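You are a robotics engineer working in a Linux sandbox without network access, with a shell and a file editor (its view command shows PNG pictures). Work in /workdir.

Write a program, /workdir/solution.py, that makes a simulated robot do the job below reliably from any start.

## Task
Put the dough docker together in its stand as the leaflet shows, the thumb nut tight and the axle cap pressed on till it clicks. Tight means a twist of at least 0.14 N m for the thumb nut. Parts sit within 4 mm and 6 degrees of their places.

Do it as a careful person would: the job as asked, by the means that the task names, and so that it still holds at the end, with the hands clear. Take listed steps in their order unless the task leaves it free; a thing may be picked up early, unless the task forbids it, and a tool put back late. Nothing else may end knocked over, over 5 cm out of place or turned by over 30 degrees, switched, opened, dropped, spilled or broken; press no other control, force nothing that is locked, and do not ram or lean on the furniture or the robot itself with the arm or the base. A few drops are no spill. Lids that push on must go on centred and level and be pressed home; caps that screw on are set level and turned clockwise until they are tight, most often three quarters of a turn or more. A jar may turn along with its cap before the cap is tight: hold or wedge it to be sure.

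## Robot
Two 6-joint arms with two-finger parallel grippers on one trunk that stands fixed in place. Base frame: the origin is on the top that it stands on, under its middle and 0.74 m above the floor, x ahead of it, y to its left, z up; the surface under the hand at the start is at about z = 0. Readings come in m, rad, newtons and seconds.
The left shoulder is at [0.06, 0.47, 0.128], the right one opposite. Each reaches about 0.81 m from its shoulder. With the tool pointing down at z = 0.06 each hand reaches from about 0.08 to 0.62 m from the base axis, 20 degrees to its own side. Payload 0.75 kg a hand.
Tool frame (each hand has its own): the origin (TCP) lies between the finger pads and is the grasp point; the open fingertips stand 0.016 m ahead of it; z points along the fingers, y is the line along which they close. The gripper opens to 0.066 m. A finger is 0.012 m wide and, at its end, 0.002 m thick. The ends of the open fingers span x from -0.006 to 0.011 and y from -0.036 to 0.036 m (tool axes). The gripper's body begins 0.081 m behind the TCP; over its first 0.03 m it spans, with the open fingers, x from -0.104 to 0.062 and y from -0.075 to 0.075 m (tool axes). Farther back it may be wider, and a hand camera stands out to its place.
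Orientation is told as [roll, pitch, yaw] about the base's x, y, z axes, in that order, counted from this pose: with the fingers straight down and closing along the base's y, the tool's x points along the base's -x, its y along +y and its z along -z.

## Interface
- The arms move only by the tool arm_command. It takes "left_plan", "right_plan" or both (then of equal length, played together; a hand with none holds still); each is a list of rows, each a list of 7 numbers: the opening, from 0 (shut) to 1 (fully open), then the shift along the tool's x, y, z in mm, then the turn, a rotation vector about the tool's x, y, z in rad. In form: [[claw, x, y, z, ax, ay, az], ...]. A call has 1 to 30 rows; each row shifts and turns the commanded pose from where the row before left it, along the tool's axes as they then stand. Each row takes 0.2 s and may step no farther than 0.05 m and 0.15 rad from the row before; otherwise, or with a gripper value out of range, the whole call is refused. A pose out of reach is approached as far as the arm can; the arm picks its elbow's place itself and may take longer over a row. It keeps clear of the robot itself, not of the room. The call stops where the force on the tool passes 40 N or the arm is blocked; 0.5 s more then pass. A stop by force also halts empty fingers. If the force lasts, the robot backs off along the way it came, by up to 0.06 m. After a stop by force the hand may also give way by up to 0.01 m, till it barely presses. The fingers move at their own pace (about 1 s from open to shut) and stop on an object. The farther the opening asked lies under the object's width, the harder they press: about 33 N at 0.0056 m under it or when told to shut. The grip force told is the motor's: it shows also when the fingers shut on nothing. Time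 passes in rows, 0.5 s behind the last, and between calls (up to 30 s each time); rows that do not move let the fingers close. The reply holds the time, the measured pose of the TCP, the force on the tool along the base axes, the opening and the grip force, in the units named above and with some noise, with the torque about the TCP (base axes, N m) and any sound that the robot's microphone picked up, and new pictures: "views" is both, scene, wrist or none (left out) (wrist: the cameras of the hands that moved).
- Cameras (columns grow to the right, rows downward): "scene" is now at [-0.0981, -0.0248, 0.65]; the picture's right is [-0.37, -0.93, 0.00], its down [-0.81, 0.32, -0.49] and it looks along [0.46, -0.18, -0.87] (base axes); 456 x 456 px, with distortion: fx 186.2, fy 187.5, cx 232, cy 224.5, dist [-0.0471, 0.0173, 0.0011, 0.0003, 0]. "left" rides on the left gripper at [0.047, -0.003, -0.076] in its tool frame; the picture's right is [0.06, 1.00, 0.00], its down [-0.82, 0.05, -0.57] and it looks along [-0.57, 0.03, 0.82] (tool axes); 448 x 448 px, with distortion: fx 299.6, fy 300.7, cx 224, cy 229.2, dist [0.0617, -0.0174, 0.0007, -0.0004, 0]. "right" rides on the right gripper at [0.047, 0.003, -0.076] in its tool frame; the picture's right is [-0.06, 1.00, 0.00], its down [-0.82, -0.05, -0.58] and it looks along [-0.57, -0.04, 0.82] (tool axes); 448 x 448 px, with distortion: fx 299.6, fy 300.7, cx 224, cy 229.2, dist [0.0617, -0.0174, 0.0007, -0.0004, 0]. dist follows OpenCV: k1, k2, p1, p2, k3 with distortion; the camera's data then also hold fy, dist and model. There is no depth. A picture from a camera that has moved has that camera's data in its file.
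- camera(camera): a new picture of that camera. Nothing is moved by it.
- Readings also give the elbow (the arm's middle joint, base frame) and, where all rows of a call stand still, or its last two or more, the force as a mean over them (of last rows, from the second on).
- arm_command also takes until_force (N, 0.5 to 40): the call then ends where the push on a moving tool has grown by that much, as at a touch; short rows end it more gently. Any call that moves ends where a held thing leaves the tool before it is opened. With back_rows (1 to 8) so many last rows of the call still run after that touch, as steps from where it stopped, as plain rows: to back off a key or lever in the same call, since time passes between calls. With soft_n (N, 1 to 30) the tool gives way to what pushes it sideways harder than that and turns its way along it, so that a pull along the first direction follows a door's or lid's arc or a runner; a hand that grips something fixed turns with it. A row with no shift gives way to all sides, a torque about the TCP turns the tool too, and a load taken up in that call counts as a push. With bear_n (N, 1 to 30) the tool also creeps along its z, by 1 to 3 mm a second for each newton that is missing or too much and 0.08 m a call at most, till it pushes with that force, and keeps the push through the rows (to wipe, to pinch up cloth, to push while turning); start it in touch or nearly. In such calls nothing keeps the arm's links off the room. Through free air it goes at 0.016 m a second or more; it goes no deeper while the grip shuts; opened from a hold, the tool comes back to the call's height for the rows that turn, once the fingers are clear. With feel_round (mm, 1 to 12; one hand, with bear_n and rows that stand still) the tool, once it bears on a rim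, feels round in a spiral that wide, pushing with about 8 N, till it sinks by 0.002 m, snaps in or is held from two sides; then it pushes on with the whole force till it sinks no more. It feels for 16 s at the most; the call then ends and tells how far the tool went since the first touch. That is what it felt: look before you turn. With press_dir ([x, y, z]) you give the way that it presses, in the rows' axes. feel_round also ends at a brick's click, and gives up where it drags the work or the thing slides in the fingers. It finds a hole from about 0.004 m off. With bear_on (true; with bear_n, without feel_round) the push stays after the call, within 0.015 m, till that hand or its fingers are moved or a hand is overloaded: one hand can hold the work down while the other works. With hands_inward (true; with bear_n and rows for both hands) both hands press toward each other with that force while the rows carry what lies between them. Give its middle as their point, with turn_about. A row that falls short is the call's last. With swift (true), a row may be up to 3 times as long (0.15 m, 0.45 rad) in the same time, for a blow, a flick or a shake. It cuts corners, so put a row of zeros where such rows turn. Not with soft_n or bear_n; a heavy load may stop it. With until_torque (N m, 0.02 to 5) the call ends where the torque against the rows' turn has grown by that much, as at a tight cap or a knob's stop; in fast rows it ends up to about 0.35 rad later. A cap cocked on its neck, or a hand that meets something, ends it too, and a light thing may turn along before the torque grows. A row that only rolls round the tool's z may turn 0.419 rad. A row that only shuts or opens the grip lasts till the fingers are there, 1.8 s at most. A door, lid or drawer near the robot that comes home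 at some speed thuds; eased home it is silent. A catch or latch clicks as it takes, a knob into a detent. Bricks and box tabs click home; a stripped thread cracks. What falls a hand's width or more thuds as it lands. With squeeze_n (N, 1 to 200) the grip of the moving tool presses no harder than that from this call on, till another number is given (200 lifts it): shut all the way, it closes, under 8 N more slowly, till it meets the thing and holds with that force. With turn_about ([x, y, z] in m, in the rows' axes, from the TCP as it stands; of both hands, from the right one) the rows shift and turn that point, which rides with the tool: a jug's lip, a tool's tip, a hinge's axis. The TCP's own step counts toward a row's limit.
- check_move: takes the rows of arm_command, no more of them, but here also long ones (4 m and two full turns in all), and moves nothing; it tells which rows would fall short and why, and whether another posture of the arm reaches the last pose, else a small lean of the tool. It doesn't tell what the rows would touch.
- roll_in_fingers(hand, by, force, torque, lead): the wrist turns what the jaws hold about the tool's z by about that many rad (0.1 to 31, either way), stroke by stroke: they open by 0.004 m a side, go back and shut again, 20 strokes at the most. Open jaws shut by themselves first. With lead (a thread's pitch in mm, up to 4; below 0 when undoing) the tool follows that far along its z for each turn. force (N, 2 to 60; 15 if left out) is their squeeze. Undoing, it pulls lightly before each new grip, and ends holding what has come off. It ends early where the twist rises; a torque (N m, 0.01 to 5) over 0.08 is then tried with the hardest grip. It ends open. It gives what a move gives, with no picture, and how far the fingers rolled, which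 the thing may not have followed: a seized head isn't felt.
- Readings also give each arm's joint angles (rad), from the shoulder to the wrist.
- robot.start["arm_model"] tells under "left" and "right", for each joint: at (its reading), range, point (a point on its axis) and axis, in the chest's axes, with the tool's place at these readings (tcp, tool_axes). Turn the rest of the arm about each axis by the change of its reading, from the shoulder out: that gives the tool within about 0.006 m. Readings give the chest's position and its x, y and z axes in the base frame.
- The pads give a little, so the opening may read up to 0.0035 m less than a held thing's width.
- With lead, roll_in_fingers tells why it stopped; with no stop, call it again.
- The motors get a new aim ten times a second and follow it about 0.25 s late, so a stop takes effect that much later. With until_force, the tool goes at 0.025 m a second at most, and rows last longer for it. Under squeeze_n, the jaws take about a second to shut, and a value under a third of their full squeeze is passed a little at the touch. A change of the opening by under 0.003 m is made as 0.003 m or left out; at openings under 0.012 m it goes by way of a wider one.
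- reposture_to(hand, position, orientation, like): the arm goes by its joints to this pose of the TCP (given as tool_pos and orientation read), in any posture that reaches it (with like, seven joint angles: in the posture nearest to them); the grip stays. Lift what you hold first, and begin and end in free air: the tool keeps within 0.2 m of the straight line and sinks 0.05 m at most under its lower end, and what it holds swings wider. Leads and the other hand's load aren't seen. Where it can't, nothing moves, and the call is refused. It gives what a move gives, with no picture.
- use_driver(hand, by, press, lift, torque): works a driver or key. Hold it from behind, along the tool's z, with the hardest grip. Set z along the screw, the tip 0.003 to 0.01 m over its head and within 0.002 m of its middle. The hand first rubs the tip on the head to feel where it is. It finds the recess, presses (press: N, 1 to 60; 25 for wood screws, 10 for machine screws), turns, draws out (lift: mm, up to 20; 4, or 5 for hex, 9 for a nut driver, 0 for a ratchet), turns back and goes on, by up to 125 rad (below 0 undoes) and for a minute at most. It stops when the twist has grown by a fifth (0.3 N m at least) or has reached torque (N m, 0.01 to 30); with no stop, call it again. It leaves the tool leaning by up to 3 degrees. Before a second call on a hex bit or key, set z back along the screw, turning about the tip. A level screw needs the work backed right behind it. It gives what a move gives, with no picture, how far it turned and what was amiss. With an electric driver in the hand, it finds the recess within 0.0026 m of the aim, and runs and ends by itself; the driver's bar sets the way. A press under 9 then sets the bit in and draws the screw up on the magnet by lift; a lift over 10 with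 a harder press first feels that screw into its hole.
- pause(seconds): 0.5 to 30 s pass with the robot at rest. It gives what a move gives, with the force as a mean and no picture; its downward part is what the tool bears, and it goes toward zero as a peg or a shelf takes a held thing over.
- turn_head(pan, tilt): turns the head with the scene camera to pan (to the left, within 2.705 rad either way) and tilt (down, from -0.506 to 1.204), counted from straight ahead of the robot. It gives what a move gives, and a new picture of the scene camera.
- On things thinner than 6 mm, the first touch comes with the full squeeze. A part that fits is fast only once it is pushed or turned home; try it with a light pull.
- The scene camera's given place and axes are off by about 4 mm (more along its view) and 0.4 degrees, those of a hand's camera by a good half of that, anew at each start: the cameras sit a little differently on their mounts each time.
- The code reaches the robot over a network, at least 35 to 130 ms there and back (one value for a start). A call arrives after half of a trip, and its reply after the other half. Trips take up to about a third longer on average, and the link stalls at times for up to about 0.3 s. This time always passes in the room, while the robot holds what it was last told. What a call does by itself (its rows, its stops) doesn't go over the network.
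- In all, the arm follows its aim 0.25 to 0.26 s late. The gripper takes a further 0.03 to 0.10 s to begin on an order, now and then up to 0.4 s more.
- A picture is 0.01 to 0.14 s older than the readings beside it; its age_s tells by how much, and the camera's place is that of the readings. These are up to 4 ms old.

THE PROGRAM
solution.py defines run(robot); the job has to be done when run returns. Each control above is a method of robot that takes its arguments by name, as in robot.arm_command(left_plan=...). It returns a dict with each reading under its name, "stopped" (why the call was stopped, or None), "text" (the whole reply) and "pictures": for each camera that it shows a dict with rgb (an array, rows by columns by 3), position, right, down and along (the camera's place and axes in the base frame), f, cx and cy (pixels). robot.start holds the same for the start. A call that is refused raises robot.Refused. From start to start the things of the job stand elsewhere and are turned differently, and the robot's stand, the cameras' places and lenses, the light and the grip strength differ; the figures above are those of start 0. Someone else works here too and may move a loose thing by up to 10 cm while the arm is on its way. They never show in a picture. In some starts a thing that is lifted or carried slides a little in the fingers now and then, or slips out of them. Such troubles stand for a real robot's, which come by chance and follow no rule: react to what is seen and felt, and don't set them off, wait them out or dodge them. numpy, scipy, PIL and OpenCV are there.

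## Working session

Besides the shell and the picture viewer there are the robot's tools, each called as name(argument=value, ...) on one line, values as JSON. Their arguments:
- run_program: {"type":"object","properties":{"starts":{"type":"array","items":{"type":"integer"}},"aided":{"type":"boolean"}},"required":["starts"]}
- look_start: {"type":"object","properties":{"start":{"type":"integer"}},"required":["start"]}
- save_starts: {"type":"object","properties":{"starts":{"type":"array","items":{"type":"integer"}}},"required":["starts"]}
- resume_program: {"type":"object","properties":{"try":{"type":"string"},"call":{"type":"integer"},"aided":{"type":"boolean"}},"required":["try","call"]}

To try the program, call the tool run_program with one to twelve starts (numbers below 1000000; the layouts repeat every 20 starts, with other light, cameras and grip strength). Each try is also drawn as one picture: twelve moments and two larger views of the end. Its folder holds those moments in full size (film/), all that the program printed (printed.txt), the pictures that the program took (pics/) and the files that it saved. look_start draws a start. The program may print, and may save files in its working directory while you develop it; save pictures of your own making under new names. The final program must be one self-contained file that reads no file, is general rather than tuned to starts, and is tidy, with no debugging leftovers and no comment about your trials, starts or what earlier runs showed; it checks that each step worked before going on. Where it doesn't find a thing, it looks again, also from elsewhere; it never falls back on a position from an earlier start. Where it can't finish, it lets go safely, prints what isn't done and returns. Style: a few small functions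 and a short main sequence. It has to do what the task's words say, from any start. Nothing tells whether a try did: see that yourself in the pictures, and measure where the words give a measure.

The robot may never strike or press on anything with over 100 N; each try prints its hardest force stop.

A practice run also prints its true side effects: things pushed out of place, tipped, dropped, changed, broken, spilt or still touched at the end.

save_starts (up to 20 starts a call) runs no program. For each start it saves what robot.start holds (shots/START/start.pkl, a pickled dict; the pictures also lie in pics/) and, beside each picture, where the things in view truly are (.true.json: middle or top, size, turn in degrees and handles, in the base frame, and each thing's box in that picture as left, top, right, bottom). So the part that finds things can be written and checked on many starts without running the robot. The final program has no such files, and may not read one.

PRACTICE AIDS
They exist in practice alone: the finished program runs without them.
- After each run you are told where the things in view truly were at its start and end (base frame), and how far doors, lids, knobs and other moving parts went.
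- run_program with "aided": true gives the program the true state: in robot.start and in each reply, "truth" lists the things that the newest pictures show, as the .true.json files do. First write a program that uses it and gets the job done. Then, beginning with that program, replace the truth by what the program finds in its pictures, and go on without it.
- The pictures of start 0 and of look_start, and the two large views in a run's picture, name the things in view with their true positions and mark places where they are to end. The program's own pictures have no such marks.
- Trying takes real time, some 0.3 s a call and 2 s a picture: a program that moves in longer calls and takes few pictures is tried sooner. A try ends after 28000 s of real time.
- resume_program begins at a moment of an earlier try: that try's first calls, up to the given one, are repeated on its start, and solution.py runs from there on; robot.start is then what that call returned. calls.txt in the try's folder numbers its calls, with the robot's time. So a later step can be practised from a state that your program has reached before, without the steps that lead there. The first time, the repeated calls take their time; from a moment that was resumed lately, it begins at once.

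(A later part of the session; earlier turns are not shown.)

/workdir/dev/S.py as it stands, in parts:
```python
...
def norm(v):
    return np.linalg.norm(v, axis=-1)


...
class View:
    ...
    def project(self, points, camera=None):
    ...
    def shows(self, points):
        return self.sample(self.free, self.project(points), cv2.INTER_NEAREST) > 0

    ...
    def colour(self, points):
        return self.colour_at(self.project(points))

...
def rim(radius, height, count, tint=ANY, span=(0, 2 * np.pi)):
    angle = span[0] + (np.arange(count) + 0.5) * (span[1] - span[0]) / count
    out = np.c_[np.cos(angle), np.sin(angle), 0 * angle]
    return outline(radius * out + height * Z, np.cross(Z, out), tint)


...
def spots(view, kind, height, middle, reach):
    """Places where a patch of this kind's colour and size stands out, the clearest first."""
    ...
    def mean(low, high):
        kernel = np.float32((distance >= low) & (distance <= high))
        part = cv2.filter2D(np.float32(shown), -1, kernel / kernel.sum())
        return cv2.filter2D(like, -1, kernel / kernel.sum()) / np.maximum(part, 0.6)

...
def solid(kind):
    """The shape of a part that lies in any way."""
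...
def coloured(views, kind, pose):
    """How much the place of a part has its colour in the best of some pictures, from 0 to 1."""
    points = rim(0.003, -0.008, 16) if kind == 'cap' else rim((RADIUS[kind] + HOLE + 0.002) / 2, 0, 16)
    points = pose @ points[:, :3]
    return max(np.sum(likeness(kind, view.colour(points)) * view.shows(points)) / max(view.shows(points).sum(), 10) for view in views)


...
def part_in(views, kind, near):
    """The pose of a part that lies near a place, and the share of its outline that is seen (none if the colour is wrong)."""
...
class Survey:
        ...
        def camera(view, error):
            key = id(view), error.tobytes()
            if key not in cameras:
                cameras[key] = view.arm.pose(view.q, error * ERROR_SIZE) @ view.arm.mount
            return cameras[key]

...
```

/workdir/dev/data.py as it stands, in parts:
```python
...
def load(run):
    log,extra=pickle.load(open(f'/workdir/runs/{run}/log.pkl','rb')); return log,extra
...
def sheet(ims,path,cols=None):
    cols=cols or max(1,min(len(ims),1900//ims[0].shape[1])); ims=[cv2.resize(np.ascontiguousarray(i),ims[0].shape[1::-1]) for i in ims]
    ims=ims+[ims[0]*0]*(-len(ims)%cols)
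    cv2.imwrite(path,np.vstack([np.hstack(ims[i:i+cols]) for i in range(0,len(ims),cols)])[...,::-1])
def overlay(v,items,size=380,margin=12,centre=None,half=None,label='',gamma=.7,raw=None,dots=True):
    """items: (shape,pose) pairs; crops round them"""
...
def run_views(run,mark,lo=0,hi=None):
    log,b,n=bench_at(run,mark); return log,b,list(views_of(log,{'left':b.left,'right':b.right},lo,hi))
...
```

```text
                                                                                                                                                                                                                                                                                                                                                                                                                                                                                                                                                                                                                                                                                                                                                                                                                                                                                                                                                                                                                                                                                                                                                                                                                                                                                                                                                                                                                                                                                                                                                                                                                                                                                                                                                                                                                                                                                                                                                                                                                                                              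                                                                                                                      .

start 1073: the program ran to its end; ended at 1568 s after 804 calls; force stops 0; side effects: none; picture: runs/043_start1073/film.png
truly, at the start (base frame, m): docker frame middle [0.319, -0.054, 0.024], turned -90.0 degrees; end disc middle [0.26, -0.25, 0.025], turned -90.0 degrees; pin wheel middle [0.145, 0.212, 0.026], turned -90.0 degrees; spacer middle [0.135, -0.255, 0.025], turned -90.0 degrees; pin wheel middle [0.145, 0.122, 0.026], turned -90.0 degrees; spacer middle [0.135, -0.318, 0.025], turned -90.0 degrees; pin wheel middle [0.235, 0.212, 0.026], turned -90.0 degrees; spacer middle [0.195, -0.255, 0.025], turned -90.0 degrees; pin wheel middle [0.235, 0.122, 0.026], turned -90.0 degrees; spacer middle [0.195, -0.318, 0.025], turned -90.0 degrees; pin wheel middle [0.315, 0.167, 0.026], turned -90.0 degrees; end disc middle [0.26, -0.322, 0.025], turned -90.0 degrees; thumb nut middle [0.239, -0.188, 0.019], turned 21.0 degrees; axle cap middle [0.303, -0.297, 0.021], turned 16.0 degrees; dough docker leaflet middle [0.541, -0.059, 0.133], turned -92.0 degrees
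truly, at the end (base frame, m): docker frame middle [0.17, -0.095, 0.11], turned -91.0 degrees; end disc middle [0.171, -0.006, 0.16], turned -92.0 degrees; pin wheel middle [0.171, -0.005, 0.062], turned -178.0 degrees; pin wheel middle [0.171, -0.006, 0.105], turned -58.0 degrees; pin wheel middle [0.171, -0.006, 0.084], turned -110.0 degrees; pin wheel middle [0.171, -0.006, 0.127], turned -74.0 degrees; pin wheel middle [0.171, -0.006, 0.149], turned 70.0 degrees; thumb nut middle [0.172, -0.006, 0.174], turned -28.0 degrees; axle cap middle [0.172, -0.006, 0.195], turned 53.0 degrees; docker stand middle [0.17, -0.08, 0.064], turned -90.0 degrees; docker drying board middle [0.255, -0.05, 0.014], turned -90.0 degrees
 3.5] depth 0.004 inside 4.2 tipped 0.00
  load [-0.  0. -0.] [-0.  0. -0.] share 0.68 0.79
  before [-0.8  0.3  3.5] depth 0.009 inside 8.6 tipped 0.00
  [794] heard: snap
   press [-0.  0. -5.] [3.0, 9.2, 17.8] [ -1. -11.   2.   3.  -8.  -5.]
  tip [ 0.4 -0.   0. ] 0.83
  on axle cap [ 0.4 -0.1 -0.4] share 0.70 colour 1.00 under 0.60
mark ring13 803 t=1563
mark set_upright 803 t=1563
ALL DONE
                                                                                                                                                                                                                                                                                                                                                                                                                                                                                                                                                                                                                                                                                                                                                                                                                                                                                                                                                                                                                                                                                                                                                                                                                                                                                                                   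                                                                                                                                                                                                                                                                                                                                                                                                                                                                                                                                                                                                                                                                                                                                                                                                                                                                 .

start 1196: the program ran to its end; ended at 1625 s after 804 calls; force stops 0; side effects: none; picture: runs/043_start1196/film.png
truly, at the start (base frame, m): docker frame middle [0.319, -0.054, 0.024], turned -90.0 degrees; end disc middle [0.26, -0.25, 0.025], turned -90.0 degrees; pin wheel middle [0.145, 0.212, 0.026], turned -90.0 degrees; spacer middle [0.135, -0.255, 0.025], turned -90.0 degrees; pin wheel middle [0.145, 0.122, 0.026], turned -90.0 degrees; spacer middle [0.135, -0.318, 0.025], turned -90.0 degrees; pin wheel middle [0.235, 0.212, 0.026], turned -90.0 degrees; spacer middle [0.195, -0.255, 0.025], turned -90.0 degrees; pin wheel middle [0.235, 0.122, 0.026], turned -90.0 degrees; spacer middle [0.195, -0.318, 0.025], turned -90.0 degrees; pin wheel middle [0.315, 0.167, 0.026], turned -90.0 degrees; end disc middle [0.26, -0.322, 0.025], turned -90.0 degrees; thumb nut middle [0.318, -0.2, 0.019], turned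 -117.0 degrees; axle cap middle [0.346, -0.348, 0.021], turned -132.0 degrees; docker drying board middle [0.255, -0.05, 0.014], turned -90.0 degrees; docker stand middle [0.17, -0.08, 0.064], turned -90.0 degrees
truly, at the end (base frame, m): docker frame middle [0.169, -0.093, 0.11], turned -90.0 degrees; end disc middle [0.168, -0.003, 0.16], turned -173.0 degrees; pin wheel middle [0.169, -0.003, 0.062], turned -78.0 degrees; pin wheel middle [0.169, -0.003, 0.105], turned -72.0 degrees; pin wheel middle [0.169, -0.003, 0.084], turned -111.0 degrees; pin wheel middle [0.169, -0.003, 0.127], turned -73.0 degrees; pin wheel middle [0.169, -0.003, 0.149], turned 72.0 degrees; thumb nut middle [0.169, -0.004, 0.174], turned -98.0 degrees; axle cap middle [0.169, -0.004, 0.195], turned -95.0 degrees; docker stand middle [0.17, -0.079, 0.064], turned -90.0 degrees; docker drying board middle [0.255, -0.05, 0.014], turned -90.0 degrees
 1.6] depth 0.004 inside 4.1 tipped 0.00
  load [-0. -0. -0.] [-0.  0.  0.] share 0.68 0.73
  before [-0.3 -0.5  1.6] depth 0.009 inside 9.0 tipped 0.00
  [794] heard: snap
   press [ 0. -0. -5.] [1.2, 6.7, 16.9] [  0. -11.   1.   2.  -6.  -0.]
  tip [-0.9  0.9  0. ] 0.89
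  on axle cap [ 0.1  0.  -0.7] share 0.88 colour 1.00 under 0.57
mark ring13 803 t=1620
mark set_upright 803 t=1620
ALL DONE
                                                                                                                                                                                                                                                                                                                                                                                                                                                                                                                                                                                                                                                                                                                                                                                                                                                                                                                                                                                                                                                                                                                                                                                                                                                                                                                                                                                                                                                                                                                                                                                                                                                                                                                                                                                                                                                                                                                                                                                                                                                                                                                                                                                    .

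start 1111: the program ran to its end; ended at 2204 s after 1063 calls; force stops 0; side effects: none; picture: runs/043_start1111/film.png
truly, at the start (base frame, m): docker frame middle [0.319, -0.054, 0.024], turned -90.0 degrees; end disc middle [0.26, -0.25, 0.025], turned -90.0 degrees; pin wheel middle [0.145, 0.212, 0.026], turned -90.0 degrees; spacer middle [0.135, -0.255, 0.025], turned -90.0 degrees; pin wheel middle [0.145, 0.122, 0.026], turned -90.0 degrees; spacer middle [0.135, -0.318, 0.025], turned -90.0 degrees; pin wheel middle [0.235, 0.212, 0.026], turned -90.0 degrees; spacer middle [0.195, -0.255, 0.025], turned -90.0 degrees; pin wheel middle [0.235, 0.122, 0.026], turned -90.0 degrees; spacer middle [0.195, -0.318, 0.025], turned -90.0 degrees; pin wheel middle [0.315, 0.167, 0.026], turned -90.0 degrees; end disc middle [0.26, -0.322, 0.025], turned -90.0 degrees; thumb nut middle [0.34, -0.193, 0.019], turned -107.0 degrees; axle cap middle [0.38, -0.358, 0.021], turned 158.0 degrees
truly, at the end (base frame, m): docker frame middle [0.17, -0.094, 0.11], turned -91.0 degrees; end disc middle [0.17, -0.005, 0.16], turned -163.0 degrees; pin wheel middle [0.171, -0.005, 0.062], turned -75.0 degrees; pin wheel middle [0.171, -0.005, 0.105], turned -73.0 degrees; pin wheel middle [0.17, -0.005, 0.084], turned -111.0 degrees; pin wheel middle [0.171, -0.005, 0.127], turned -73.0 degrees; pin wheel middle [0.17, -0.005, 0.149], turned -73.0 degrees; thumb nut middle [0.17, -0.005, 0.174], turned 175.0 degrees; axle cap middle [0.17, -0.005, 0.195], turned 50.0 degrees; docker stand middle [0.17, -0.079, 0.064], turned -90.0 degrees; docker drying board middle [0.255, -0.05, 0.014], turned -90.0 degrees; dough docker leaflet middle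 [0.538, -0.084, 0.133], turned -91.0 degrees
epth 0.004 inside 2.5 tipped 0.00
  load [ 0. -0. -0.] [ 0.1  0.  -0. ] share 0.65 0.77
  before [ 0.3  0.7 -0.2] depth 0.009 inside 7.6 tipped 0.00
  [1052] heard: snap
   press [-0.  0. -5.] [-1.3, -6.6, 6.1] [ -1. -11.   3.  -1.  -8.   0.]
  tip [ 1.4 -0.9  0. ] 0.85
  on axle cap [ 0.1 -0.2  0.2] share 0.71 colour 1.00 under 0.62
mark ring13 1061 t=2195
mark set_upright 1061 t=2195
ALL DONE
                                                                                                                                                                                                                                                                                                                                                                                                                                                                                                                                                                                                                                                                                                                                                                                                                                                                                                                                                                                                                                                                                                                                                                                                                                                                                                                                                                                                                                                                                                                                                                                                                                                                                                                                                                                                                                                                                                                                                                                                                                    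                                                                                                                                                .

start 1034: the program ran to its end; ended at 1702 s after 869 calls; force stops 0; side effects: none; picture: runs/043_start1034/film.png
truly, at the start (base frame, m): docker frame middle [0.369, -0.104, 0.024], turned -90.0 degrees; end disc middle [0.31, -0.3, 0.025], turned -90.0 degrees; pin wheel middle [0.195, 0.162, 0.026], turned -90.0 degrees; spacer middle [0.185, -0.305, 0.025], turned -90.0 degrees; pin wheel middle [0.195, 0.072, 0.026], turned -90.0 degrees; spacer middle [0.185, -0.368, 0.025], turned -90.0 degrees; pin wheel middle [0.285, 0.162, 0.026], turned -90.0 degrees; spacer middle [0.245, -0.305, 0.025], turned -90.0 degrees; pin wheel middle [0.285, 0.072, 0.026], turned -90.0 degrees; spacer middle [0.245, -0.368, 0.025], turned -90.0 degrees; pin wheel middle [0.365, 0.117, 0.026], turned -90.0 degrees; end disc middle [0.31, -0.372, 0.025], turned -90.0 degrees; thumb nut middle [0.394, -0.234, 0.019], turned 41.0 degrees; axle cap middle [0.325, -0.429, 0.009], turned 3.0 degrees; docker stand middle [0.22, -0.13, 0.064], turned -90.0 degrees; docker drying board middle [0.305, -0.1, 0.014], turned -90.0 degrees
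truly, at the end (base frame, m): docker frame middle [0.219, -0.143, 0.11], turned -90.0 degrees; end disc middle [0.22, -0.053, 0.16], turned -176.0 degrees; pin wheel middle [0.22, -0.053, 0.062], turned -35.0 degrees; pin wheel middle [0.22, -0.053, 0.105], turned -36.0 degrees; pin wheel middle [0.22, -0.053, 0.084], turned -105.0 degrees; pin wheel middle [0.22, -0.053, 0.127], turned -36.0 degrees; pin wheel middle [0.22, -0.053, 0.149], turned 180.0 degrees; thumb nut middle [0.22, -0.054, 0.174], turned 78.0 degrees; axle cap middle [0.219, -0.054, 0.195], turned -149.0 degrees; docker stand middle [0.22, -0.13, 0.064], turned -90.0 degrees; docker drying board middle [0.305, -0.1, 0.014], turned -90.0 degrees
 0.9] depth 0.004 inside 2.9 tipped 0.00
  load [-0.  -0.   0.1] [0.1 0.1 0. ] share 0.87 0.87
  before [-0.2 -1.   0.9] depth 0.009 inside 8.8 tipped 0.00
  [858] heard: snap
   press [-0. -0. -5.] [1.5, 5.4, 16.1] [ -1. -13.  -2. -33. -11.   4.]
  tip [0.4 1.4 0. ] 0.73
  on axle cap [ 0.2 -0.3  1.3] share 0.59 colour 1.00 under 0.60
mark ring13 867 t=1693
mark set_upright 867 t=1693
ALL DONE
                                                                                                                                                                                                                                                                                                                                                                                                                                                                                                                                                                                                                                                                                                                                                                                                                                                                                                                                                                                                                                                                                                                                                                                                                                                                                                                        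                                                                                                                                                                                                                                                                                                                                                                                                                                                                                                                                                                                                                                                                                                                                                                                                                                                            .

start 1029: the program ran to its end; ended at 1960 s after 935 calls; force stops 0; side effects: none; picture: runs/043_start1029/film.png
truly, at the start (base frame, m): docker frame middle [0.319, -0.054, 0.024], turned -90.0 degrees; end disc middle [0.26, -0.25, 0.025], turned -90.0 degrees; pin wheel middle [0.145, 0.212, 0.026], turned -90.0 degrees; spacer middle [0.135, -0.255, 0.025], turned -90.0 degrees; pin wheel middle [0.145, 0.122, 0.026], turned -90.0 degrees; spacer middle [0.135, -0.318, 0.025], turned -90.0 degrees; pin wheel middle [0.235, 0.212, 0.026], turned -90.0 degrees; spacer middle [0.195, -0.255, 0.025], turned -90.0 degrees; pin wheel middle [0.235, 0.122, 0.026], turned -90.0 degrees; spacer middle [0.195, -0.318, 0.025], turned -90.0 degrees; pin wheel middle [0.315, 0.167, 0.026], turned -90.0 degrees; end disc middle [0.26, -0.322, 0.025], turned -90.0 degrees; thumb nut middle [0.394, -0.265, 0.019], turned -68.0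 degrees; axle cap middle [0.349, -0.395, 0.009], turned 161.0 degrees
truly, at the end (base frame, m): docker frame middle [0.169, -0.095, 0.11], turned -90.0 degrees; end disc middle [0.169, -0.006, 0.16], turned -163.0 degrees; pin wheel middle [0.17, -0.005, 0.062], turned 179.0 degrees; pin wheel middle [0.169, -0.006, 0.105], turned -72.0 degrees; pin wheel middle [0.17, -0.005, 0.084], turned -108.0 degrees; pin wheel middle [0.169, -0.005, 0.127], turned -110.0 degrees; pin wheel middle [0.169, -0.006, 0.149], turned 71.0 degrees; thumb nut middle [0.169, -0.006, 0.174], turned -161.0 degrees; axle cap middle [0.169, -0.006, 0.195], turned -92.0 degrees; docker stand middle [0.17, -0.08, 0.064], turned -90.0 degrees; docker drying board middle [0.255, -0.05, 0.014], turned -90.0 degrees
 tipped 0.00
  load [-0. -0.  0.] [ 0.   0.1 -0. ] share 0.74 0.74
  before [-0.1  0.2  3.5] depth 0.009 inside 8.5 tipped 0.00
  [901] heard: snap
   press [-0. -0. -5.] [3.4, -5.3, 16.7] [ -1. -18.  -2. -36.  -7.  -1.]
  tip [2.7 0.  0. ] 0.78
  on axle cap [-0.1  0.4  0.5] share 0.78 colour 1.00 under 0.45
mark ring13 910 t=1904
  tip [-0.4 -0.   0. ] 0.7
mark set_upright 933 t=1950
ALL DONE
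                                                                                                                                                                                                                                                                                                                                                                                                                                                                                                                                                                                                                                                                                                                                                                                                                                                                                                                                                                                                                                                                                                                                                                                                                                                                                                                                                                                                                                                                                                                                                                                                                                                                                                                                                                                                                                                                                                                                                                                                                                                                                                                                                                                    .

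start 1108: the program ran to its end; ended at 1558 s after 805 calls; force stops 0; side effects: none; picture: runs/043_start1108/film.png
truly, at the start (base frame, m): docker frame middle [0.319, -0.054, 0.024], turned -90.0 degrees; end disc middle [0.26, -0.25, 0.025], turned -90.0 degrees; pin wheel middle [0.145, 0.212, 0.026], turned -90.0 degrees; spacer middle [0.135, -0.255, 0.025], turned -90.0 degrees; pin wheel middle [0.145, 0.122, 0.026], turned -90.0 degrees; spacer middle [0.135, -0.318, 0.025], turned -90.0 degrees; pin wheel middle [0.235, 0.212, 0.026], turned -90.0 degrees; spacer middle [0.195, -0.255, 0.025], turned -90.0 degrees; pin wheel middle [0.235, 0.122, 0.026], turned -90.0 degrees; spacer middle [0.195, -0.318, 0.025], turned -90.0 degrees; pin wheel middle [0.315, 0.167, 0.026], turned -90.0 degrees; end disc middle [0.26, -0.322, 0.025], turned -90.0 degrees; thumb nut middle [0.322, -0.231, 0.019], turned -34.0 degrees; axle cap middle [0.365, -0.414, 0.009], turned 178.0 degrees
truly, at the end (base frame, m): docker frame middle [0.17, -0.095, 0.11], turned -90.0 degrees; end disc middle [0.17, -0.005, 0.16], turned -162.0 degrees; pin wheel middle [0.17, -0.005, 0.062], turned -70.0 degrees; pin wheel middle [0.171, -0.005, 0.105], turned -72.0 degrees; pin wheel middle [0.17, -0.006, 0.084], turned -109.0 degrees; pin wheel middle [0.17, -0.006, 0.127], turned -72.0 degrees; pin wheel middle [0.17, -0.005, 0.149], turned 73.0 degrees; thumb nut middle [0.171, -0.006, 0.174], turned 6.0 degrees; axle cap middle [0.171, -0.006, 0.195], turned -170.0 degrees; docker stand middle [0.17, -0.08, 0.064], turned -90.0 degrees; docker drying board middle [0.255, -0.05, 0.014], turned -90.0 degrees
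5] depth 0.004 inside 3.1 tipped 0.00
  load [-0.1  0.   0.1] [ 0.  -0.1 -0. ] share 0.97 0.97
  before [ 0.1 -0.4  1.5] depth 0.009 inside 8.8 tipped 0.00
  [795] heard: snap
   press [-0. -0. -5.] [4.7, 9.7, 15.2] [  1. -10.  -4.  31. -13.  -5.]
  tip [0.5 0.4 0. ] 0.69
  on axle cap [-0.3 -0.2 -0.2] share 0.60 colour 1.00 under 0.56
mark ring13 804 t=1553
mark set_upright 804 t=1553
ALL DONE
                                                                                                                                                                                                                                                                                                                                                                                                                                                                                                                                                                                                                                                                                                                                                                                                                                                                                                                                                                                                                                                                                                                                                                                                                                                                                                                                                                                                                                                                                                                                                                                                                                                                                                                                                                                                                                                                                                                                                                                                                                                                                  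                                                                                                  .

start 1070: the program ran to its end; ended at 1786 s after 889 calls; force stops 0; side effects: none; picture: runs/043_start1070/film.png
truly, at the start (base frame, m): docker frame middle [0.319, -0.054, 0.024], turned -90.0 degrees; end disc middle [0.26, -0.25, 0.025], turned -90.0 degrees; pin wheel middle [0.145, 0.212, 0.026], turned -90.0 degrees; spacer middle [0.135, -0.255, 0.025], turned -90.0 degrees; pin wheel middle [0.145, 0.122, 0.026], turned -90.0 degrees; spacer middle [0.135, -0.318, 0.025], turned -90.0 degrees; pin wheel middle [0.235, 0.212, 0.026], turned -90.0 degrees; spacer middle [0.195, -0.255, 0.025], turned -90.0 degrees; pin wheel middle [0.235, 0.122, 0.026], turned -90.0 degrees; spacer middle [0.195, -0.318, 0.025], turned -90.0 degrees; pin wheel middle [0.315, 0.167, 0.026], turned -90.0 degrees; end disc middle [0.26, -0.322, 0.025], turned -90.0 degrees; thumb nut middle [0.338, -0.266, 0.019], turned -46.0 degrees; axle cap middle [0.44, -0.216, 0.01], turned -21.0 degrees; docker stand middle [0.17, -0.08, 0.064], turned -90.0 degrees; docker drying board middle [0.255, -0.05, 0.014], turned -90.0 degrees
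truly, at the end (base frame, m): docker frame middle [0.169, -0.093, 0.11], turned -90.0 degrees; end disc middle [0.168, -0.004, 0.16], turned -162.0 degrees; pin wheel middle [0.17, -0.004, 0.062], turned 179.0 degrees; pin wheel middle [0.169, -0.004, 0.105], turned -73.0 degrees; pin wheel middle [0.17, -0.004, 0.084], turned -110.0 degrees; pin wheel middle [0.169, -0.004, 0.127], turned -73.0 degrees; pin wheel middle [0.169, -0.004, 0.149], turned -108.0 degrees; thumb nut middle [0.168, -0.004, 0.174], turned -12.0 degrees; axle cap middle [0.168, -0.004, 0.195], turned 132.0 degrees; docker stand middle [0.17, -0.079, 0.064], turned -90.0 degrees; docker drying board middle [0.255, -0.05, 0.014], turned -90.0 degrees
nside 4.0 tipped 0.00
  load [-0.  0.  0.] [ 0.  -0.2 -0. ] share 0.77 0.77
  before [ 0.1  0.5 -0.4] depth 0.009 inside 7.4 tipped 0.01
  [858] heard: snap
   press [-0. -0. -5.] [1.8, 6.0, 13.2] [ 1. -8. -8. 46. -1.  1.]
  tip [ 2.7 -0.5  0. ] 0.77
  on axle cap [ 0.3 -0.1  1.3] share 0.69 colour 1.00 under 0.56
mark ring13 867 t=1741
  tip [0. 0. 0.] 0.78
mark set_upright 888 t=1782
ALL DONE
                                                                                                                                                                                                                                                                                                                                                                                                                                                                                                                                                                                                                                                                                                                                                                                                                                                                                                                                                                                                                                                                                                                                                                                                                                                                                                                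                                                                                                                                                                                                                                                                                                                                                                                                                                                                                                                                                                                                                                                                                                                                                                                                                                                                    .
```

```bash
cd /workdir; for d in runs/043_*; do echo "== $(basename $d) $(grep gains $d/printed.txt | cut -c1-100)"; grep -nE "Trouble|CRASH|put down|heard: [^s]" $d/printed.txt | cut -c1-110 | head -20; grep -E "step q6" $d/printed.txt | awk '{printf "%s ", $5}'; echo; done
```

```text
== 043_start1019   gains [1.0013 1.     1.0217] [0.916  1.     1.0738] marks 12 spread 0.12
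87:Trouble: stopped in row 5 (left hand): the held thing left the tool
0.162 0.167 0.149 0.169 0.129 0.049 0.050 0.110 0.139 0.186 0.100 0.180 0.209 0.205 0.235 0.250 0.247 0.252 0.282 
== 043_start1029   gains [1.0458 1.     0.9953] [1.0654 1.     0.9765] marks 11 spread 0.11
118:Trouble: the wheel does not go onto the axle
119: put down wheel [ 330.3 -100.5   28.9] [ 0.4  0.  54.3]
133:Trouble: the wheel does not go onto the axle
134: put down wheel [ 362.3 -196.6   25. ] [  0.4  -0.5 162. ]
235: put down cap [362.3 100.   21.6] [-87.2  38.   37.3]
0.170 0.171 0.170 0.206 0.209 0.222 0.221 0.240 0.258 0.277 0.280 0.310 
== 043_start1034   gains [1.0844 1.     0.9378] [1.0476 1.     0.9552] marks 12 spread 0.16
130:Trouble: the spacer does not go onto the axle
131: put down spacer [ 347.6 -147.3   26.2] [-0.9 -0.  89.7]
0.211 0.203 0.204 0.239 0.209 0.246 0.242 0.246 0.276 0.239 0.257 0.284 
== 043_start1070   gains [1.0583 1.     0.9671] [1.0225 1.     0.9808] marks 13 spread 0.16
219: put down cap [ 380.3 -197.6   12.8] [  40.8 -175.1    0.1]
224: put down cap [ 380.4 -206.1   21.6] [ 50.1 -96.9  92.4]
0.210 0.240 0.230 0.220 0.255 0.238 0.225 0.180 0.160 0.160 0.140 0.110 0.050 0.010 0.000 0.040 0.080 0.120 0.140 0.180 0.245 0.270 0.272 0.272 0.265 0.262 0.270 0.298 
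== 043_start1073   gains [0.9665 1.     0.9975] [0.915  1.     1.1033] marks 15 spread 0.12
0.160 0.160 0.178 0.218 0.222 0.230 0.245 0.252 0.245 0.270 0.275 0.278 0.265 0.277 0.285 
== 043_start1108   gains [1.0384 1.     1.0018] [1.0306 1.     1.019 ] marks 12 spread 0.12
0.080 0.170 0.177 0.200 0.198 0.222 0.230 0.235 0.255 0.267 0.272 0.275 0.300 
== 043_start1111   gains [1.0732 1.     0.9979] [0.922  1.     1.0942] marks 11 spread 0.08
26:Trouble: the disc does not go onto the axle
27: put down disc [292.  -98.1  25.7] [ -0.2   1.8 -18.3]
67:Trouble: the spacer does not go onto the axle
68: put down spacer [291.9 -98.1  26.6] [-0.1  0.7 71.8]
72:Trouble: a spacer is not to be seen
75:Trouble: a spacer is not to be seen
205:Trouble: stopped in row 5 (right hand): the held thing left the tool
0.109 0.120 0.160 0.150 0.099 0.130 0.080 0.030 0.020 0.120 0.120 0.185 0.192 0.205 0.205 0.222 0.232 0.258 0.252 0.270 0.288 
== 043_start1148   gains [0.9515 1.     1.0805] [0.9135 1.     1.0945] marks 12 spread 0.12
29:  [135] heard: thud
0.101 0.176 0.178 0.188 0.181 0.231 0.217 0.239 0.243 0.251 0.265 0.282 
== 043_start1196   gains [1.0349 1.     0.961 ] [0.9913 1.     0.9983] marks 11 spread 0.12
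35:  [148] heard: thud
0.178 0.157 0.177 0.217 0.201 0.232 0.238 0.240 0.246 0.271 0.266 0.289 
== 043_start160   gains [1.019  1.     0.9806] [0.7471 1.     1.1479] marks 13 spread 0.14
0.120 0.140 0.204 0.202 0.197 0.202 0.229 0.243 0.223 0.267 0.213 0.232 0.141 0.195 0.160 0.179 0.100 0.120 0.119 0.130 0.051 0.049 0.000 0.020 0.109 0.159 0.172 0.239 0.246 0.287 
```

```bash
cd /workdir && p(){ echo "== $1"; sed -n "$2p" runs/$1/printed.txt | cut -c1-130; }; p 043_start1111 17,27; p 043_start1111 58,84;  p 043_start1029 110,134; p 043_start1034 122,131; p 031_start149 74,82; p 031_start149 178,186; p 031_start153 138,146
```

```text
== 043_start1111
  off [1.5 1.1 0.6]
  gap 0.0348
  load [ 0.1  0.  -1. ] [-2.1  2.1 -0. ] share 0.53 0.67
  tip [ 0.8 -0.9 -0.1] 0.58
  load [ 0.1 -0.1  0.1] [ 0.4 -0.2  0. ] share 0.88 0.95
  load [ 0.1  0.1 -0.1] [ 0.  -0.1 -0. ] share 0.67 0.67
  before [-0.6  0.5  3.9] depth 0.004 inside 3.3 tipped 0.00
  load [ 0.  -0.5  0.3] [9.1 2.2 0.3] share 0.51 0.64
  before [-0.6  0.5  3.9] depth 0.009 inside 8.1 tipped 0.16
Trouble: the disc does not go onto the axle
 put down disc [292.  -98.1  25.7] [ -0.2   1.8 -18.3]
== 043_start1111
  off [-0.1 -0.9 -0.9]
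  gap 0.0203
  load [-0.7 -0.3 -0.2] [-0.2  0.1 -0. ] share 1.00 1.00
  tip [-1.2  0.1 -0.1] 0.69
  load [ 0.2  0.1 -0. ] [ 0.3  0.1 -0. ] share 0.70 0.71
  load [-0.1  0.   0. ] [-0.   0.1  0. ] share 0.67 0.71
  before [-0.6 -0.3  3.3] depth 0.004 inside 2.3 tipped 0.00
  load [-0.1 -0.1 -0.3] [ 2.3 -7.2  0.1] share 0.52 0.74
  before [-0.6 -0.3  3.3] depth 0.009 inside 8.9 tipped 0.13
Trouble: the spacer does not go onto the axle
 put down spacer [291.9 -98.1  26.6] [-0.1  0.7 71.8]
  tip [-0.4 -1.  -0. ] 0.66
  on axle spacer [-0.  -0.1 -0. ] share 0.00 colour 0.04 under 0.94
 locate spacer [-99. 415.  22.] [-113.5  420.4   16.4] [ 44.6  38.2 -85.4] share 0.20 colour 1.00 3
Trouble: a spacer is not to be seen
  tip [-0.7 -0.3  0.9] 0.58
  on axle spacer [-0.1 -0.   0.2] share 0.04 colour 0.02 under 0.91
Trouble: a spacer is not to be seen
  tip [-1.2 -0.1 -0.2] 0.59
  on axle spacer [ 0.  -0.  -0.2] share 0.04 colour 0.01 under 0.95
 locate spacer [ 294. -101.   22.] [292.6 -98.9  23.5] [0. 0. 0.] share 0.73 colour 1.00 3
 pick spacer right lean 0.01 seen 0.81 colour 1.00 [ 0.2 -0.3  0. ]
  off [-1.4 -0.2  0.1]
  gap 0.0203
  load [ 0.2 -0.2 -0.1] [-0.2 -0.1 -0. ] share 0.55 0.55
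  tip [ 0.2 -0.7  2.1] 0.38
  tip [-0.9 -1.2 -0.1] 0.65
== 043_start1029
 pick wheel left lean 0.48 seen 0.74 colour 1.00 [-0.1 -0.2  0. ]
  off [ 0.8 -0.8  0.6]
  gap 0.0536
  load [-0.   0.1 -0.1] [-0.1 -0.   0.4] share 0.71 0.71
  tip [-8.6  0.1  0.2] 0.7
  load [ 0.1  0.  -0.1] [-0.1  0.2 -0.1] share 0.63 0.63
  load [-0.6 -0.4  0.7] [ 4.3 -5.5  0. ] share 0.44 0.62
  before [-0.6 -1.2  3.4] depth 0.004 inside 3.1 tipped 0.12
Trouble: the wheel does not go onto the axle
 put down wheel [ 330.3 -100.5   28.9] [ 0.4  0.  54.3]
  tip [-10.2   1.4  -2. ] 0.6
  on axle wheel [-0.2 -0.2  0.2] share 0.33 colour 0.80 under 0.98
 locate wheel [ 330. -102.   24.] [ 330.5 -101.5   24. ] [  0.    0.  -17.7] share 0.73 colour 1.00 3
 pick wheel right lean 0.01 seen 0.78 colour 1.00 [-0.1  0.1 -0.1]
  off [-0.3 -0.4  0.8]
  gap 0.0536
  load [ 0.3 -0.7  0.1] [0.1 0.1 0.5] share 0.58 0.61
  tip [-10.9   0.9   0.2] 0.5
  load [ 0.1 -0.1 -0.1] [ 0.   0.3 -0.2] share 0.52 0.55
  load [-0. -0. -0.] [0.  0.1 0.1] share 0.48 0.56
  before [ 0.5 -0.1  2.4] depth 0.004 inside 1.0 tipped 0.00
  load [-0.5  1.2  0.5] [-17.8  -6.4  -0.1] share 0.21 0.51
  before [ 0.5 -0.1  2.4] depth 0.009 inside 3.4 tipped 0.33
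Trouble: the wheel does not go onto the axle
 put down wheel [ 362.3 -196.6   25. ] [  0.4  -0.5 162. ]
== 043_start1034
  gap 0.0208
  load [-0.8 -0.1 -0.2] [ 0. -0.  0.] share 0.89 0.89
  tip [-0.8  0.1 -0.1] 0.96
  load [ 0.1 -0.  -0.1] [0.2 0.1 0. ] share 0.69 0.76
  load [-0.1  0.1  0. ] [-0.1  0.1 -0. ] share 0.59 0.73
  before [ 0.4 -0.5  1.9] depth 0.004 inside 3.9 tipped 0.00
  load [-0.  -0.1 -0.2] [-0.5 -7.5 -0.1] share 0.61 0.83
  before [ 0.4 -0.5  1.9] depth 0.009 inside 11.0 tipped 0.13
Trouble: the spacer does not go onto the axle
 put down spacer [ 347.6 -147.3   26.2] [-0.9 -0.  89.7]
== 031_start149
  load [-1.  -0.3 -0.2] [-0.2  0.1 -0. ] share 0.91 0.92
  tip [-1.8  0.8 -1.2] 0.84
  load [-0.1  0.1 -0.2] [-0.3 -0.1 -0. ] share 0.65 0.83
  load [ 0.   0.  -0.1] [-0.1 -0.1 -0. ] share 0.60 0.74
  before [0.6 0.5 1.2] depth 0.004 inside 3.7 tipped 0.00
  load [ 0.2  0.  -0.4] [-5.4 16.   0.3] share 0.55 0.80
  before [0.6 0.5 1.2] depth 0.009 inside 11.3 tipped 0.29
Trouble: the spacer does not go onto the axle
 put down spacer [ 362.2 -196.2   25.9] [  0.2  -1.2 131.8]
== 031_start149
  off [-0.1  0.2 -0.6]
  gap 0.028
  load [-0.3 -0.  -0.1] [ 0.  -0.2  0. ] share 0.95 0.95
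  tip [-0.8 -0.6 -0.7] 0.7
  load [-0.4 -0.1 -2.5] [-0.1 -1.3 -0. ] share 0.58 0.95
  load [ 0.7  0.1 -0.6] [ 0.3 -6.3  0. ] share 0.55 0.82
  before [-0.2 -0.2  1.7] depth 0.004 inside 3.7 tipped 0.11
Trouble: the nut does not go onto the axle
 put down nut [ 378.2 -196.2   26.9] [  0.4  -0.1 -90.1]
== 031_start153
  load [-0.9 -0.  -0.3] [-0.  0. -0.] share 0.88 0.94
  tip [ 5.2  0.3 -1. ] 0.86
  load [ 0.2 -0.  -0.1] [-0.  -0.1  0. ] share 0.78 0.82
  load [-0.  0. -0.] [-0.1  0.   0. ] share 0.69 0.74
  before [-0.7  0.5  2.1] depth 0.004 inside 4.6 tipped 0.00
  load [ 0.1 -0.  -0.3] [-0.1  8.3  0. ] share 0.60 0.82
  before [-0.7  0.5  2.1] depth 0.009 inside 11.4 tipped 0.15
Trouble: the spacer does not go onto the axle
 put down spacer [ 377.9 -197.2   25.4] [ -0.1  -0.4 119.8]
```

```bash
cd /workdir && cat dev/aim.py | head -30; for d in runs/030_* runs/031_* runs/043_*; do grep -hE "AIM|before|pick " $d/printed.txt | awk -v d=$(basename $d) '/pick /{k=$2} /AIM/{a=$0} /before/{ if ($NF>0.1) print d, k, $0, "|", a; } /pick /{a=""}' ; done | cut -c1-150
cat > tmp/w4.py <<'E'
import sys; sys.path.insert(0,'/workdir/dev')
from data import *
run='043_start1111'; log,(marks,_)=load(run); print({k:v[0] for k,v in marks.items()})
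log,b,V=run_views(run,'ring4',marks['ring4'][0],marks['ring5'][0]); P=np.array([.2926,-.0989,.022]); ims=[]
for v in V:
    if v.shows(P[None])[0] and norm(v.camera.p-P)<.4 and v.gap>.06:
        s=spots(v,'spacer',.022,P,.03); p,sh=part_in([v],'spacer',P); c=v.colour(P+rim(.008,.001,12)[:,:3]).mean(0)
        print(v.i,v.arm.name,len(s),'%.2f'%sh,c.round(),'col %.2f'%coloured([v],'spacer',p),'board',v.colour(P+rim(.018,-.01,12)[:,:3]).mean(0).round())
        ims.append(overlay(v,[(solid('spacer'),p)],236,centre=v.project(P),half=40,label='%d %.2f'%(v.i,sh),gamma=1))
sheet(ims[:32],'tmp/o.png',8)
E
python3 tmp/w4.py
```

```text
FAULTS['use'] = False
_sight = sight_axle
AIM = dict(last=None)
def sight_axle(bench, arm, station, hider, new=None):
    views = _sight(bench, arm, station, hider, new)
    if arm.load and AIM['last'] != len(bench.stack):
        AIM['last'] = len(bench.stack)
        a, r = FAULTS['rng'].uniform(0, 7), FAULTS['rng'].uniform(.0012, .003)
        if FAULTS['rng'].random() < .3: bench.frame = bench.frame + r * np.array([np.cos(a), np.sin(a), 0]); print('  AIM %.1f %.0f' % (r * 1000, np.degrees(a)))
    return views
_measure = measure_load
def measure_load(arm, views):
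    before = arm.load[1]; r = _measure(arm, views)
    name = {'wheel': 'pin wheel', 'disc': 'end disc', 'nut': 'thumb nut', 'cap': 'axle cap'}.get(arm.load[0], 'spacer')
    for t in arm.reply.get('truth', []):
        if t['name'] == name and .19 < t['centre'][2] < .2045 + .003 * (name == 'axle cap') and len(views) == 1:
            print('  TRUE', len(arm.robot.log) - 1, t['centre'], 'tilt %.2f' % ((np.diff(t['foot_top_z'])[0] - HEIGHT[arm.load[0]]) / 2 / (PIN_REACH if name == 'pin wheel' else RADIUS[arm.load[0]])))
    arm.reply.setdefault('loads', []).append((arm.name, arm.load[0], flat(before), flat(arm.load[1])))
    return r
030_start126 wheel   before [ 0.3 -0.4  2.9] depth 0.009 inside 6.9 tipped 0.30 |   AIM 2.0 52
030_start126 wheel   before [-0.4  1.6  0.3] depth 0.009 inside 4.4 tipped 0.58 |   AIM 2.5 18
030_start126 cap   before [ 0.3 -0.   2.3] depth 0.004 inside 3.8 tipped 0.30 | 
030_start128 cap   before [-0.8  0.4  1.9] depth 0.004 inside 3.0 tipped 0.45 | 
030_start129 spacer   before [-0.9  0.6  2.1] depth 0.009 inside 4.1 tipped 0.90 |   AIM 2.7 228
030_start129 spacer   before [-0.2  0.5  2.7] depth 0.004 inside 2.0 tipped 0.11 |   AIM 1.9 93
030_start130 wheel   before [1.3 0.1 1.9] depth 0.009 inside 5.1 tipped 0.17 |   AIM 1.9 245
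030_start134 wheel   before [0.2 0.3 2.3] depth 0.009 inside 1.2 tipped 0.14 |   AIM 1.9 262
030_start134 spacer   before [-0.7 -0.4  1.2] depth 0.009 inside 9.2 tipped 0.19 | 
030_start136 cap   before [-0.9  0.1  2.8] depth 0.004 inside -2.7 tipped 0.86 | 
030_start139 wheel   before [ 0.  -0.   1.1] depth 0.004 inside 0.3 tipped 0.15 |   AIM 2.0 397
031_start149 spacer   before [0.6 0.5 1.2] depth 0.009 inside 11.3 tipped 0.29 | 
031_start149 nut   before [-0.2 -0.2  1.7] depth 0.004 inside 3.7 tipped 0.11 | 
031_start153 spacer   before [-0.7  0.5  2.1] depth 0.009 inside 11.4 tipped 0.15 | 
043_start1029 wheel   before [-0.6 -1.2  3.4] depth 0.004 inside 3.1 tipped 0.12 | 
043_start1029 wheel   before [ 0.5 -0.1  2.4] depth 0.009 inside 3.4 tipped 0.33 | 
043_start1034 spacer   before [ 0.4 -0.5  1.9] depth 0.009 inside 11.0 tipped 0.13 | 
043_start1111 disc   before [-0.6  0.5  3.9] depth 0.009 inside 8.1 tipped 0.16 | 
043_start1111 spacer   before [-0.6 -0.3  3.3] depth 0.009 inside 8.9 tipped 0.13 | 
{'survey': 48, 'find_parts': 64, 'frame': 103, 'ring1': 198, 'ring2': 235, 'ring3': 449, 'ring4': 486, 'ring5': 523, 'ring6': 559, 'ring7': 597, 'ring8': 633, 'ring9': 669, 'ring10': 705, 'ring11': 741, 'ring12': 1023, 'ring13': 1061, 'set_upright': 1061}Traceback (most recent call last):
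  File "/workdir/tmp/w4.py", line 10, in <module>
    sheet(ims[:32],'tmp/o.png',8)
    ~~~~~^^^^^^^^^^^^^^^^^^^^^^^^
  File "/workdir/dev/data.py", line 19, in sheet
    ims=ims+[ims[0]*0]*(-len(ims)%cols)
             ~~~^^^
IndexError: list index out of range
```

View /workdir/tmp/o.png

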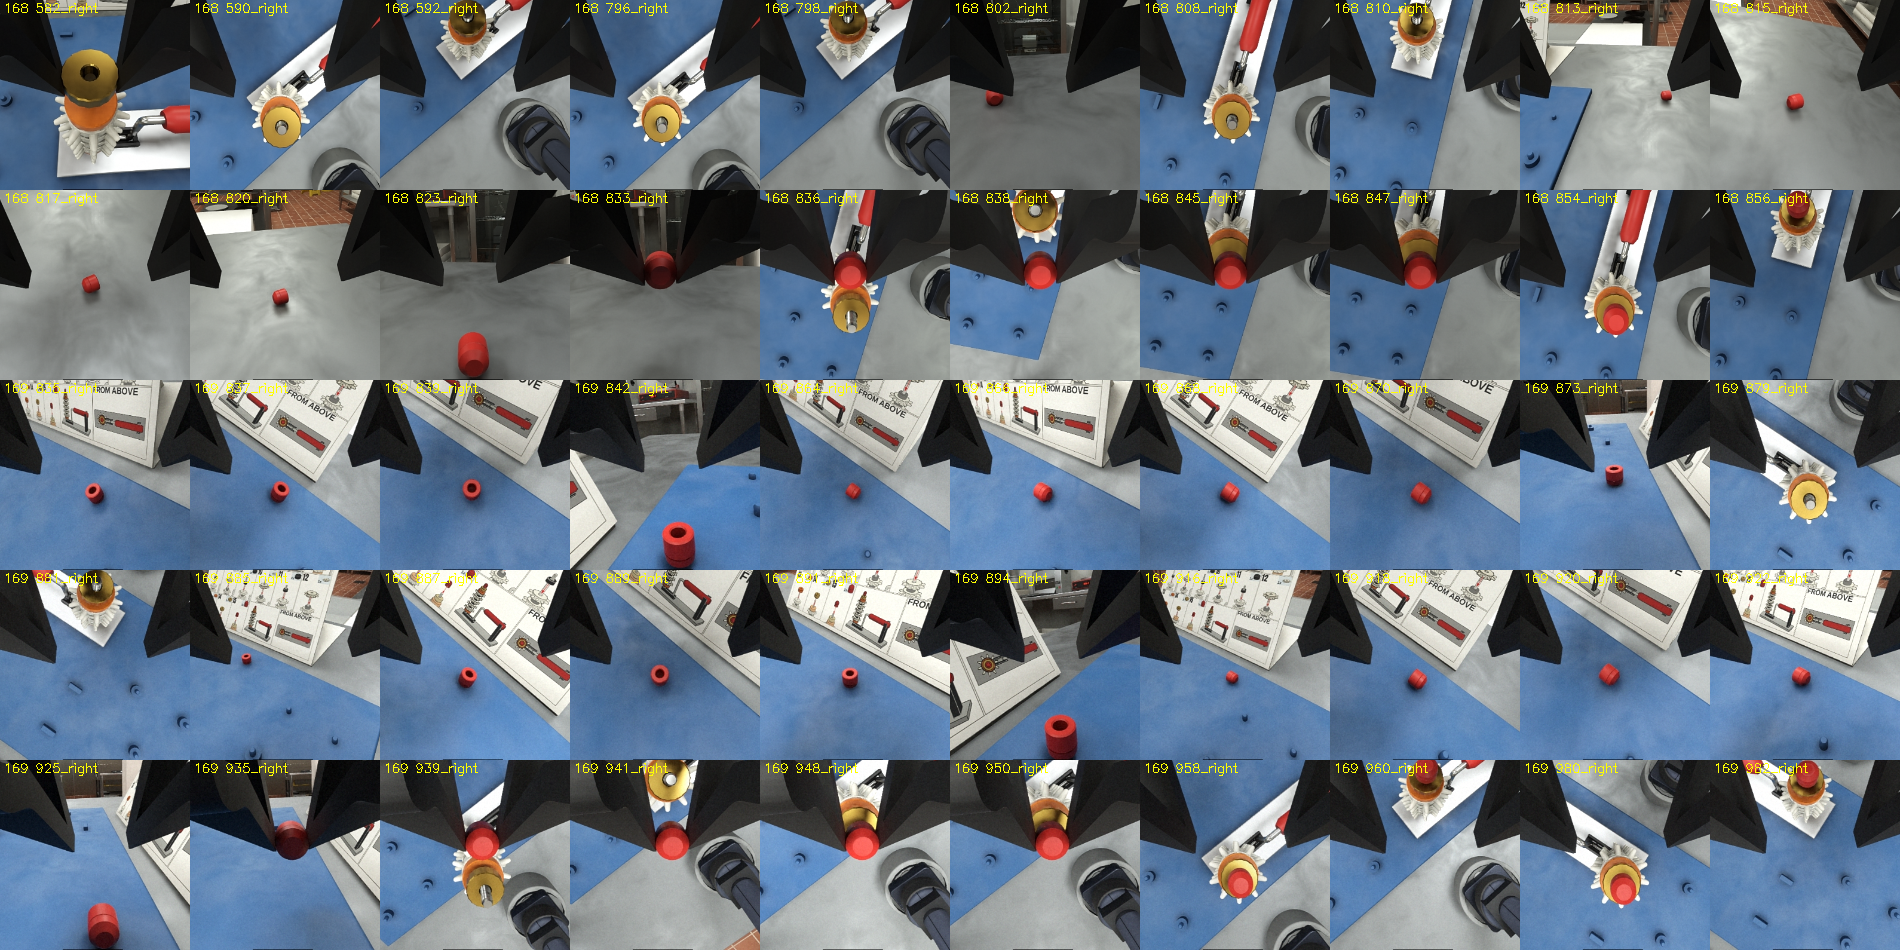

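```bash
cd /workdir && sed -i "s/'ring4',marks\['ring4'\]\[0\],marks\['ring5'\]\[0\]/'ring2',marks['ring2'][0],marks['ring3'][0]/" tmp/w4.py && python3 tmp/w4.py
```

```text
{'survey': 48, 'find_parts': 64, 'frame': 103, 'ring1': 198, 'ring2': 235, 'ring3': 449, 'ring4': 486, 'ring5': 523, 'ring6': 559, 'ring7': 597, 'ring8': 633, 'ring9': 669, 'ring10': 705, 'ring11': 741, 'ring12': 1023, 'ring13': 1061, 'set_upright': 1061}
286 right 1 0.00 [113. 118. 121.] col 0.15 board [108. 143. 185.]
288 right 1 0.00 [123. 128. 129.] col 0.00 board [116. 152. 196.]
290 right 1 0.00 [100. 101.  99.] col 0.08 board [54. 74. 98.]
294 right 1 0.00 [89. 93. 96.] col 0.43 board [ 89. 120. 157.]
346 right 1 0.00 [99. 99. 96.] col 0.47 board [ 91. 125. 166.]
348 right 1 0.00 [ 98. 100. 100.] col 0.40 board [102. 139. 186.]
350 right 1 0.00 [93. 94. 91.] col 0.00 board [ 69.  90. 115.]
400 right 1 0.95 [92. 92. 90.] col 0.63 board [ 99. 138. 185.]
402 right 1 0.89 [68. 67. 64.] col 1.00 board [ 78. 111. 154.]
404 right 1 0.90 [98. 98. 95.] col 0.57 board [106. 148. 199.]
406 right 1 0.00 [110. 111. 108.] col 0.17 board [108. 150. 203.]
```

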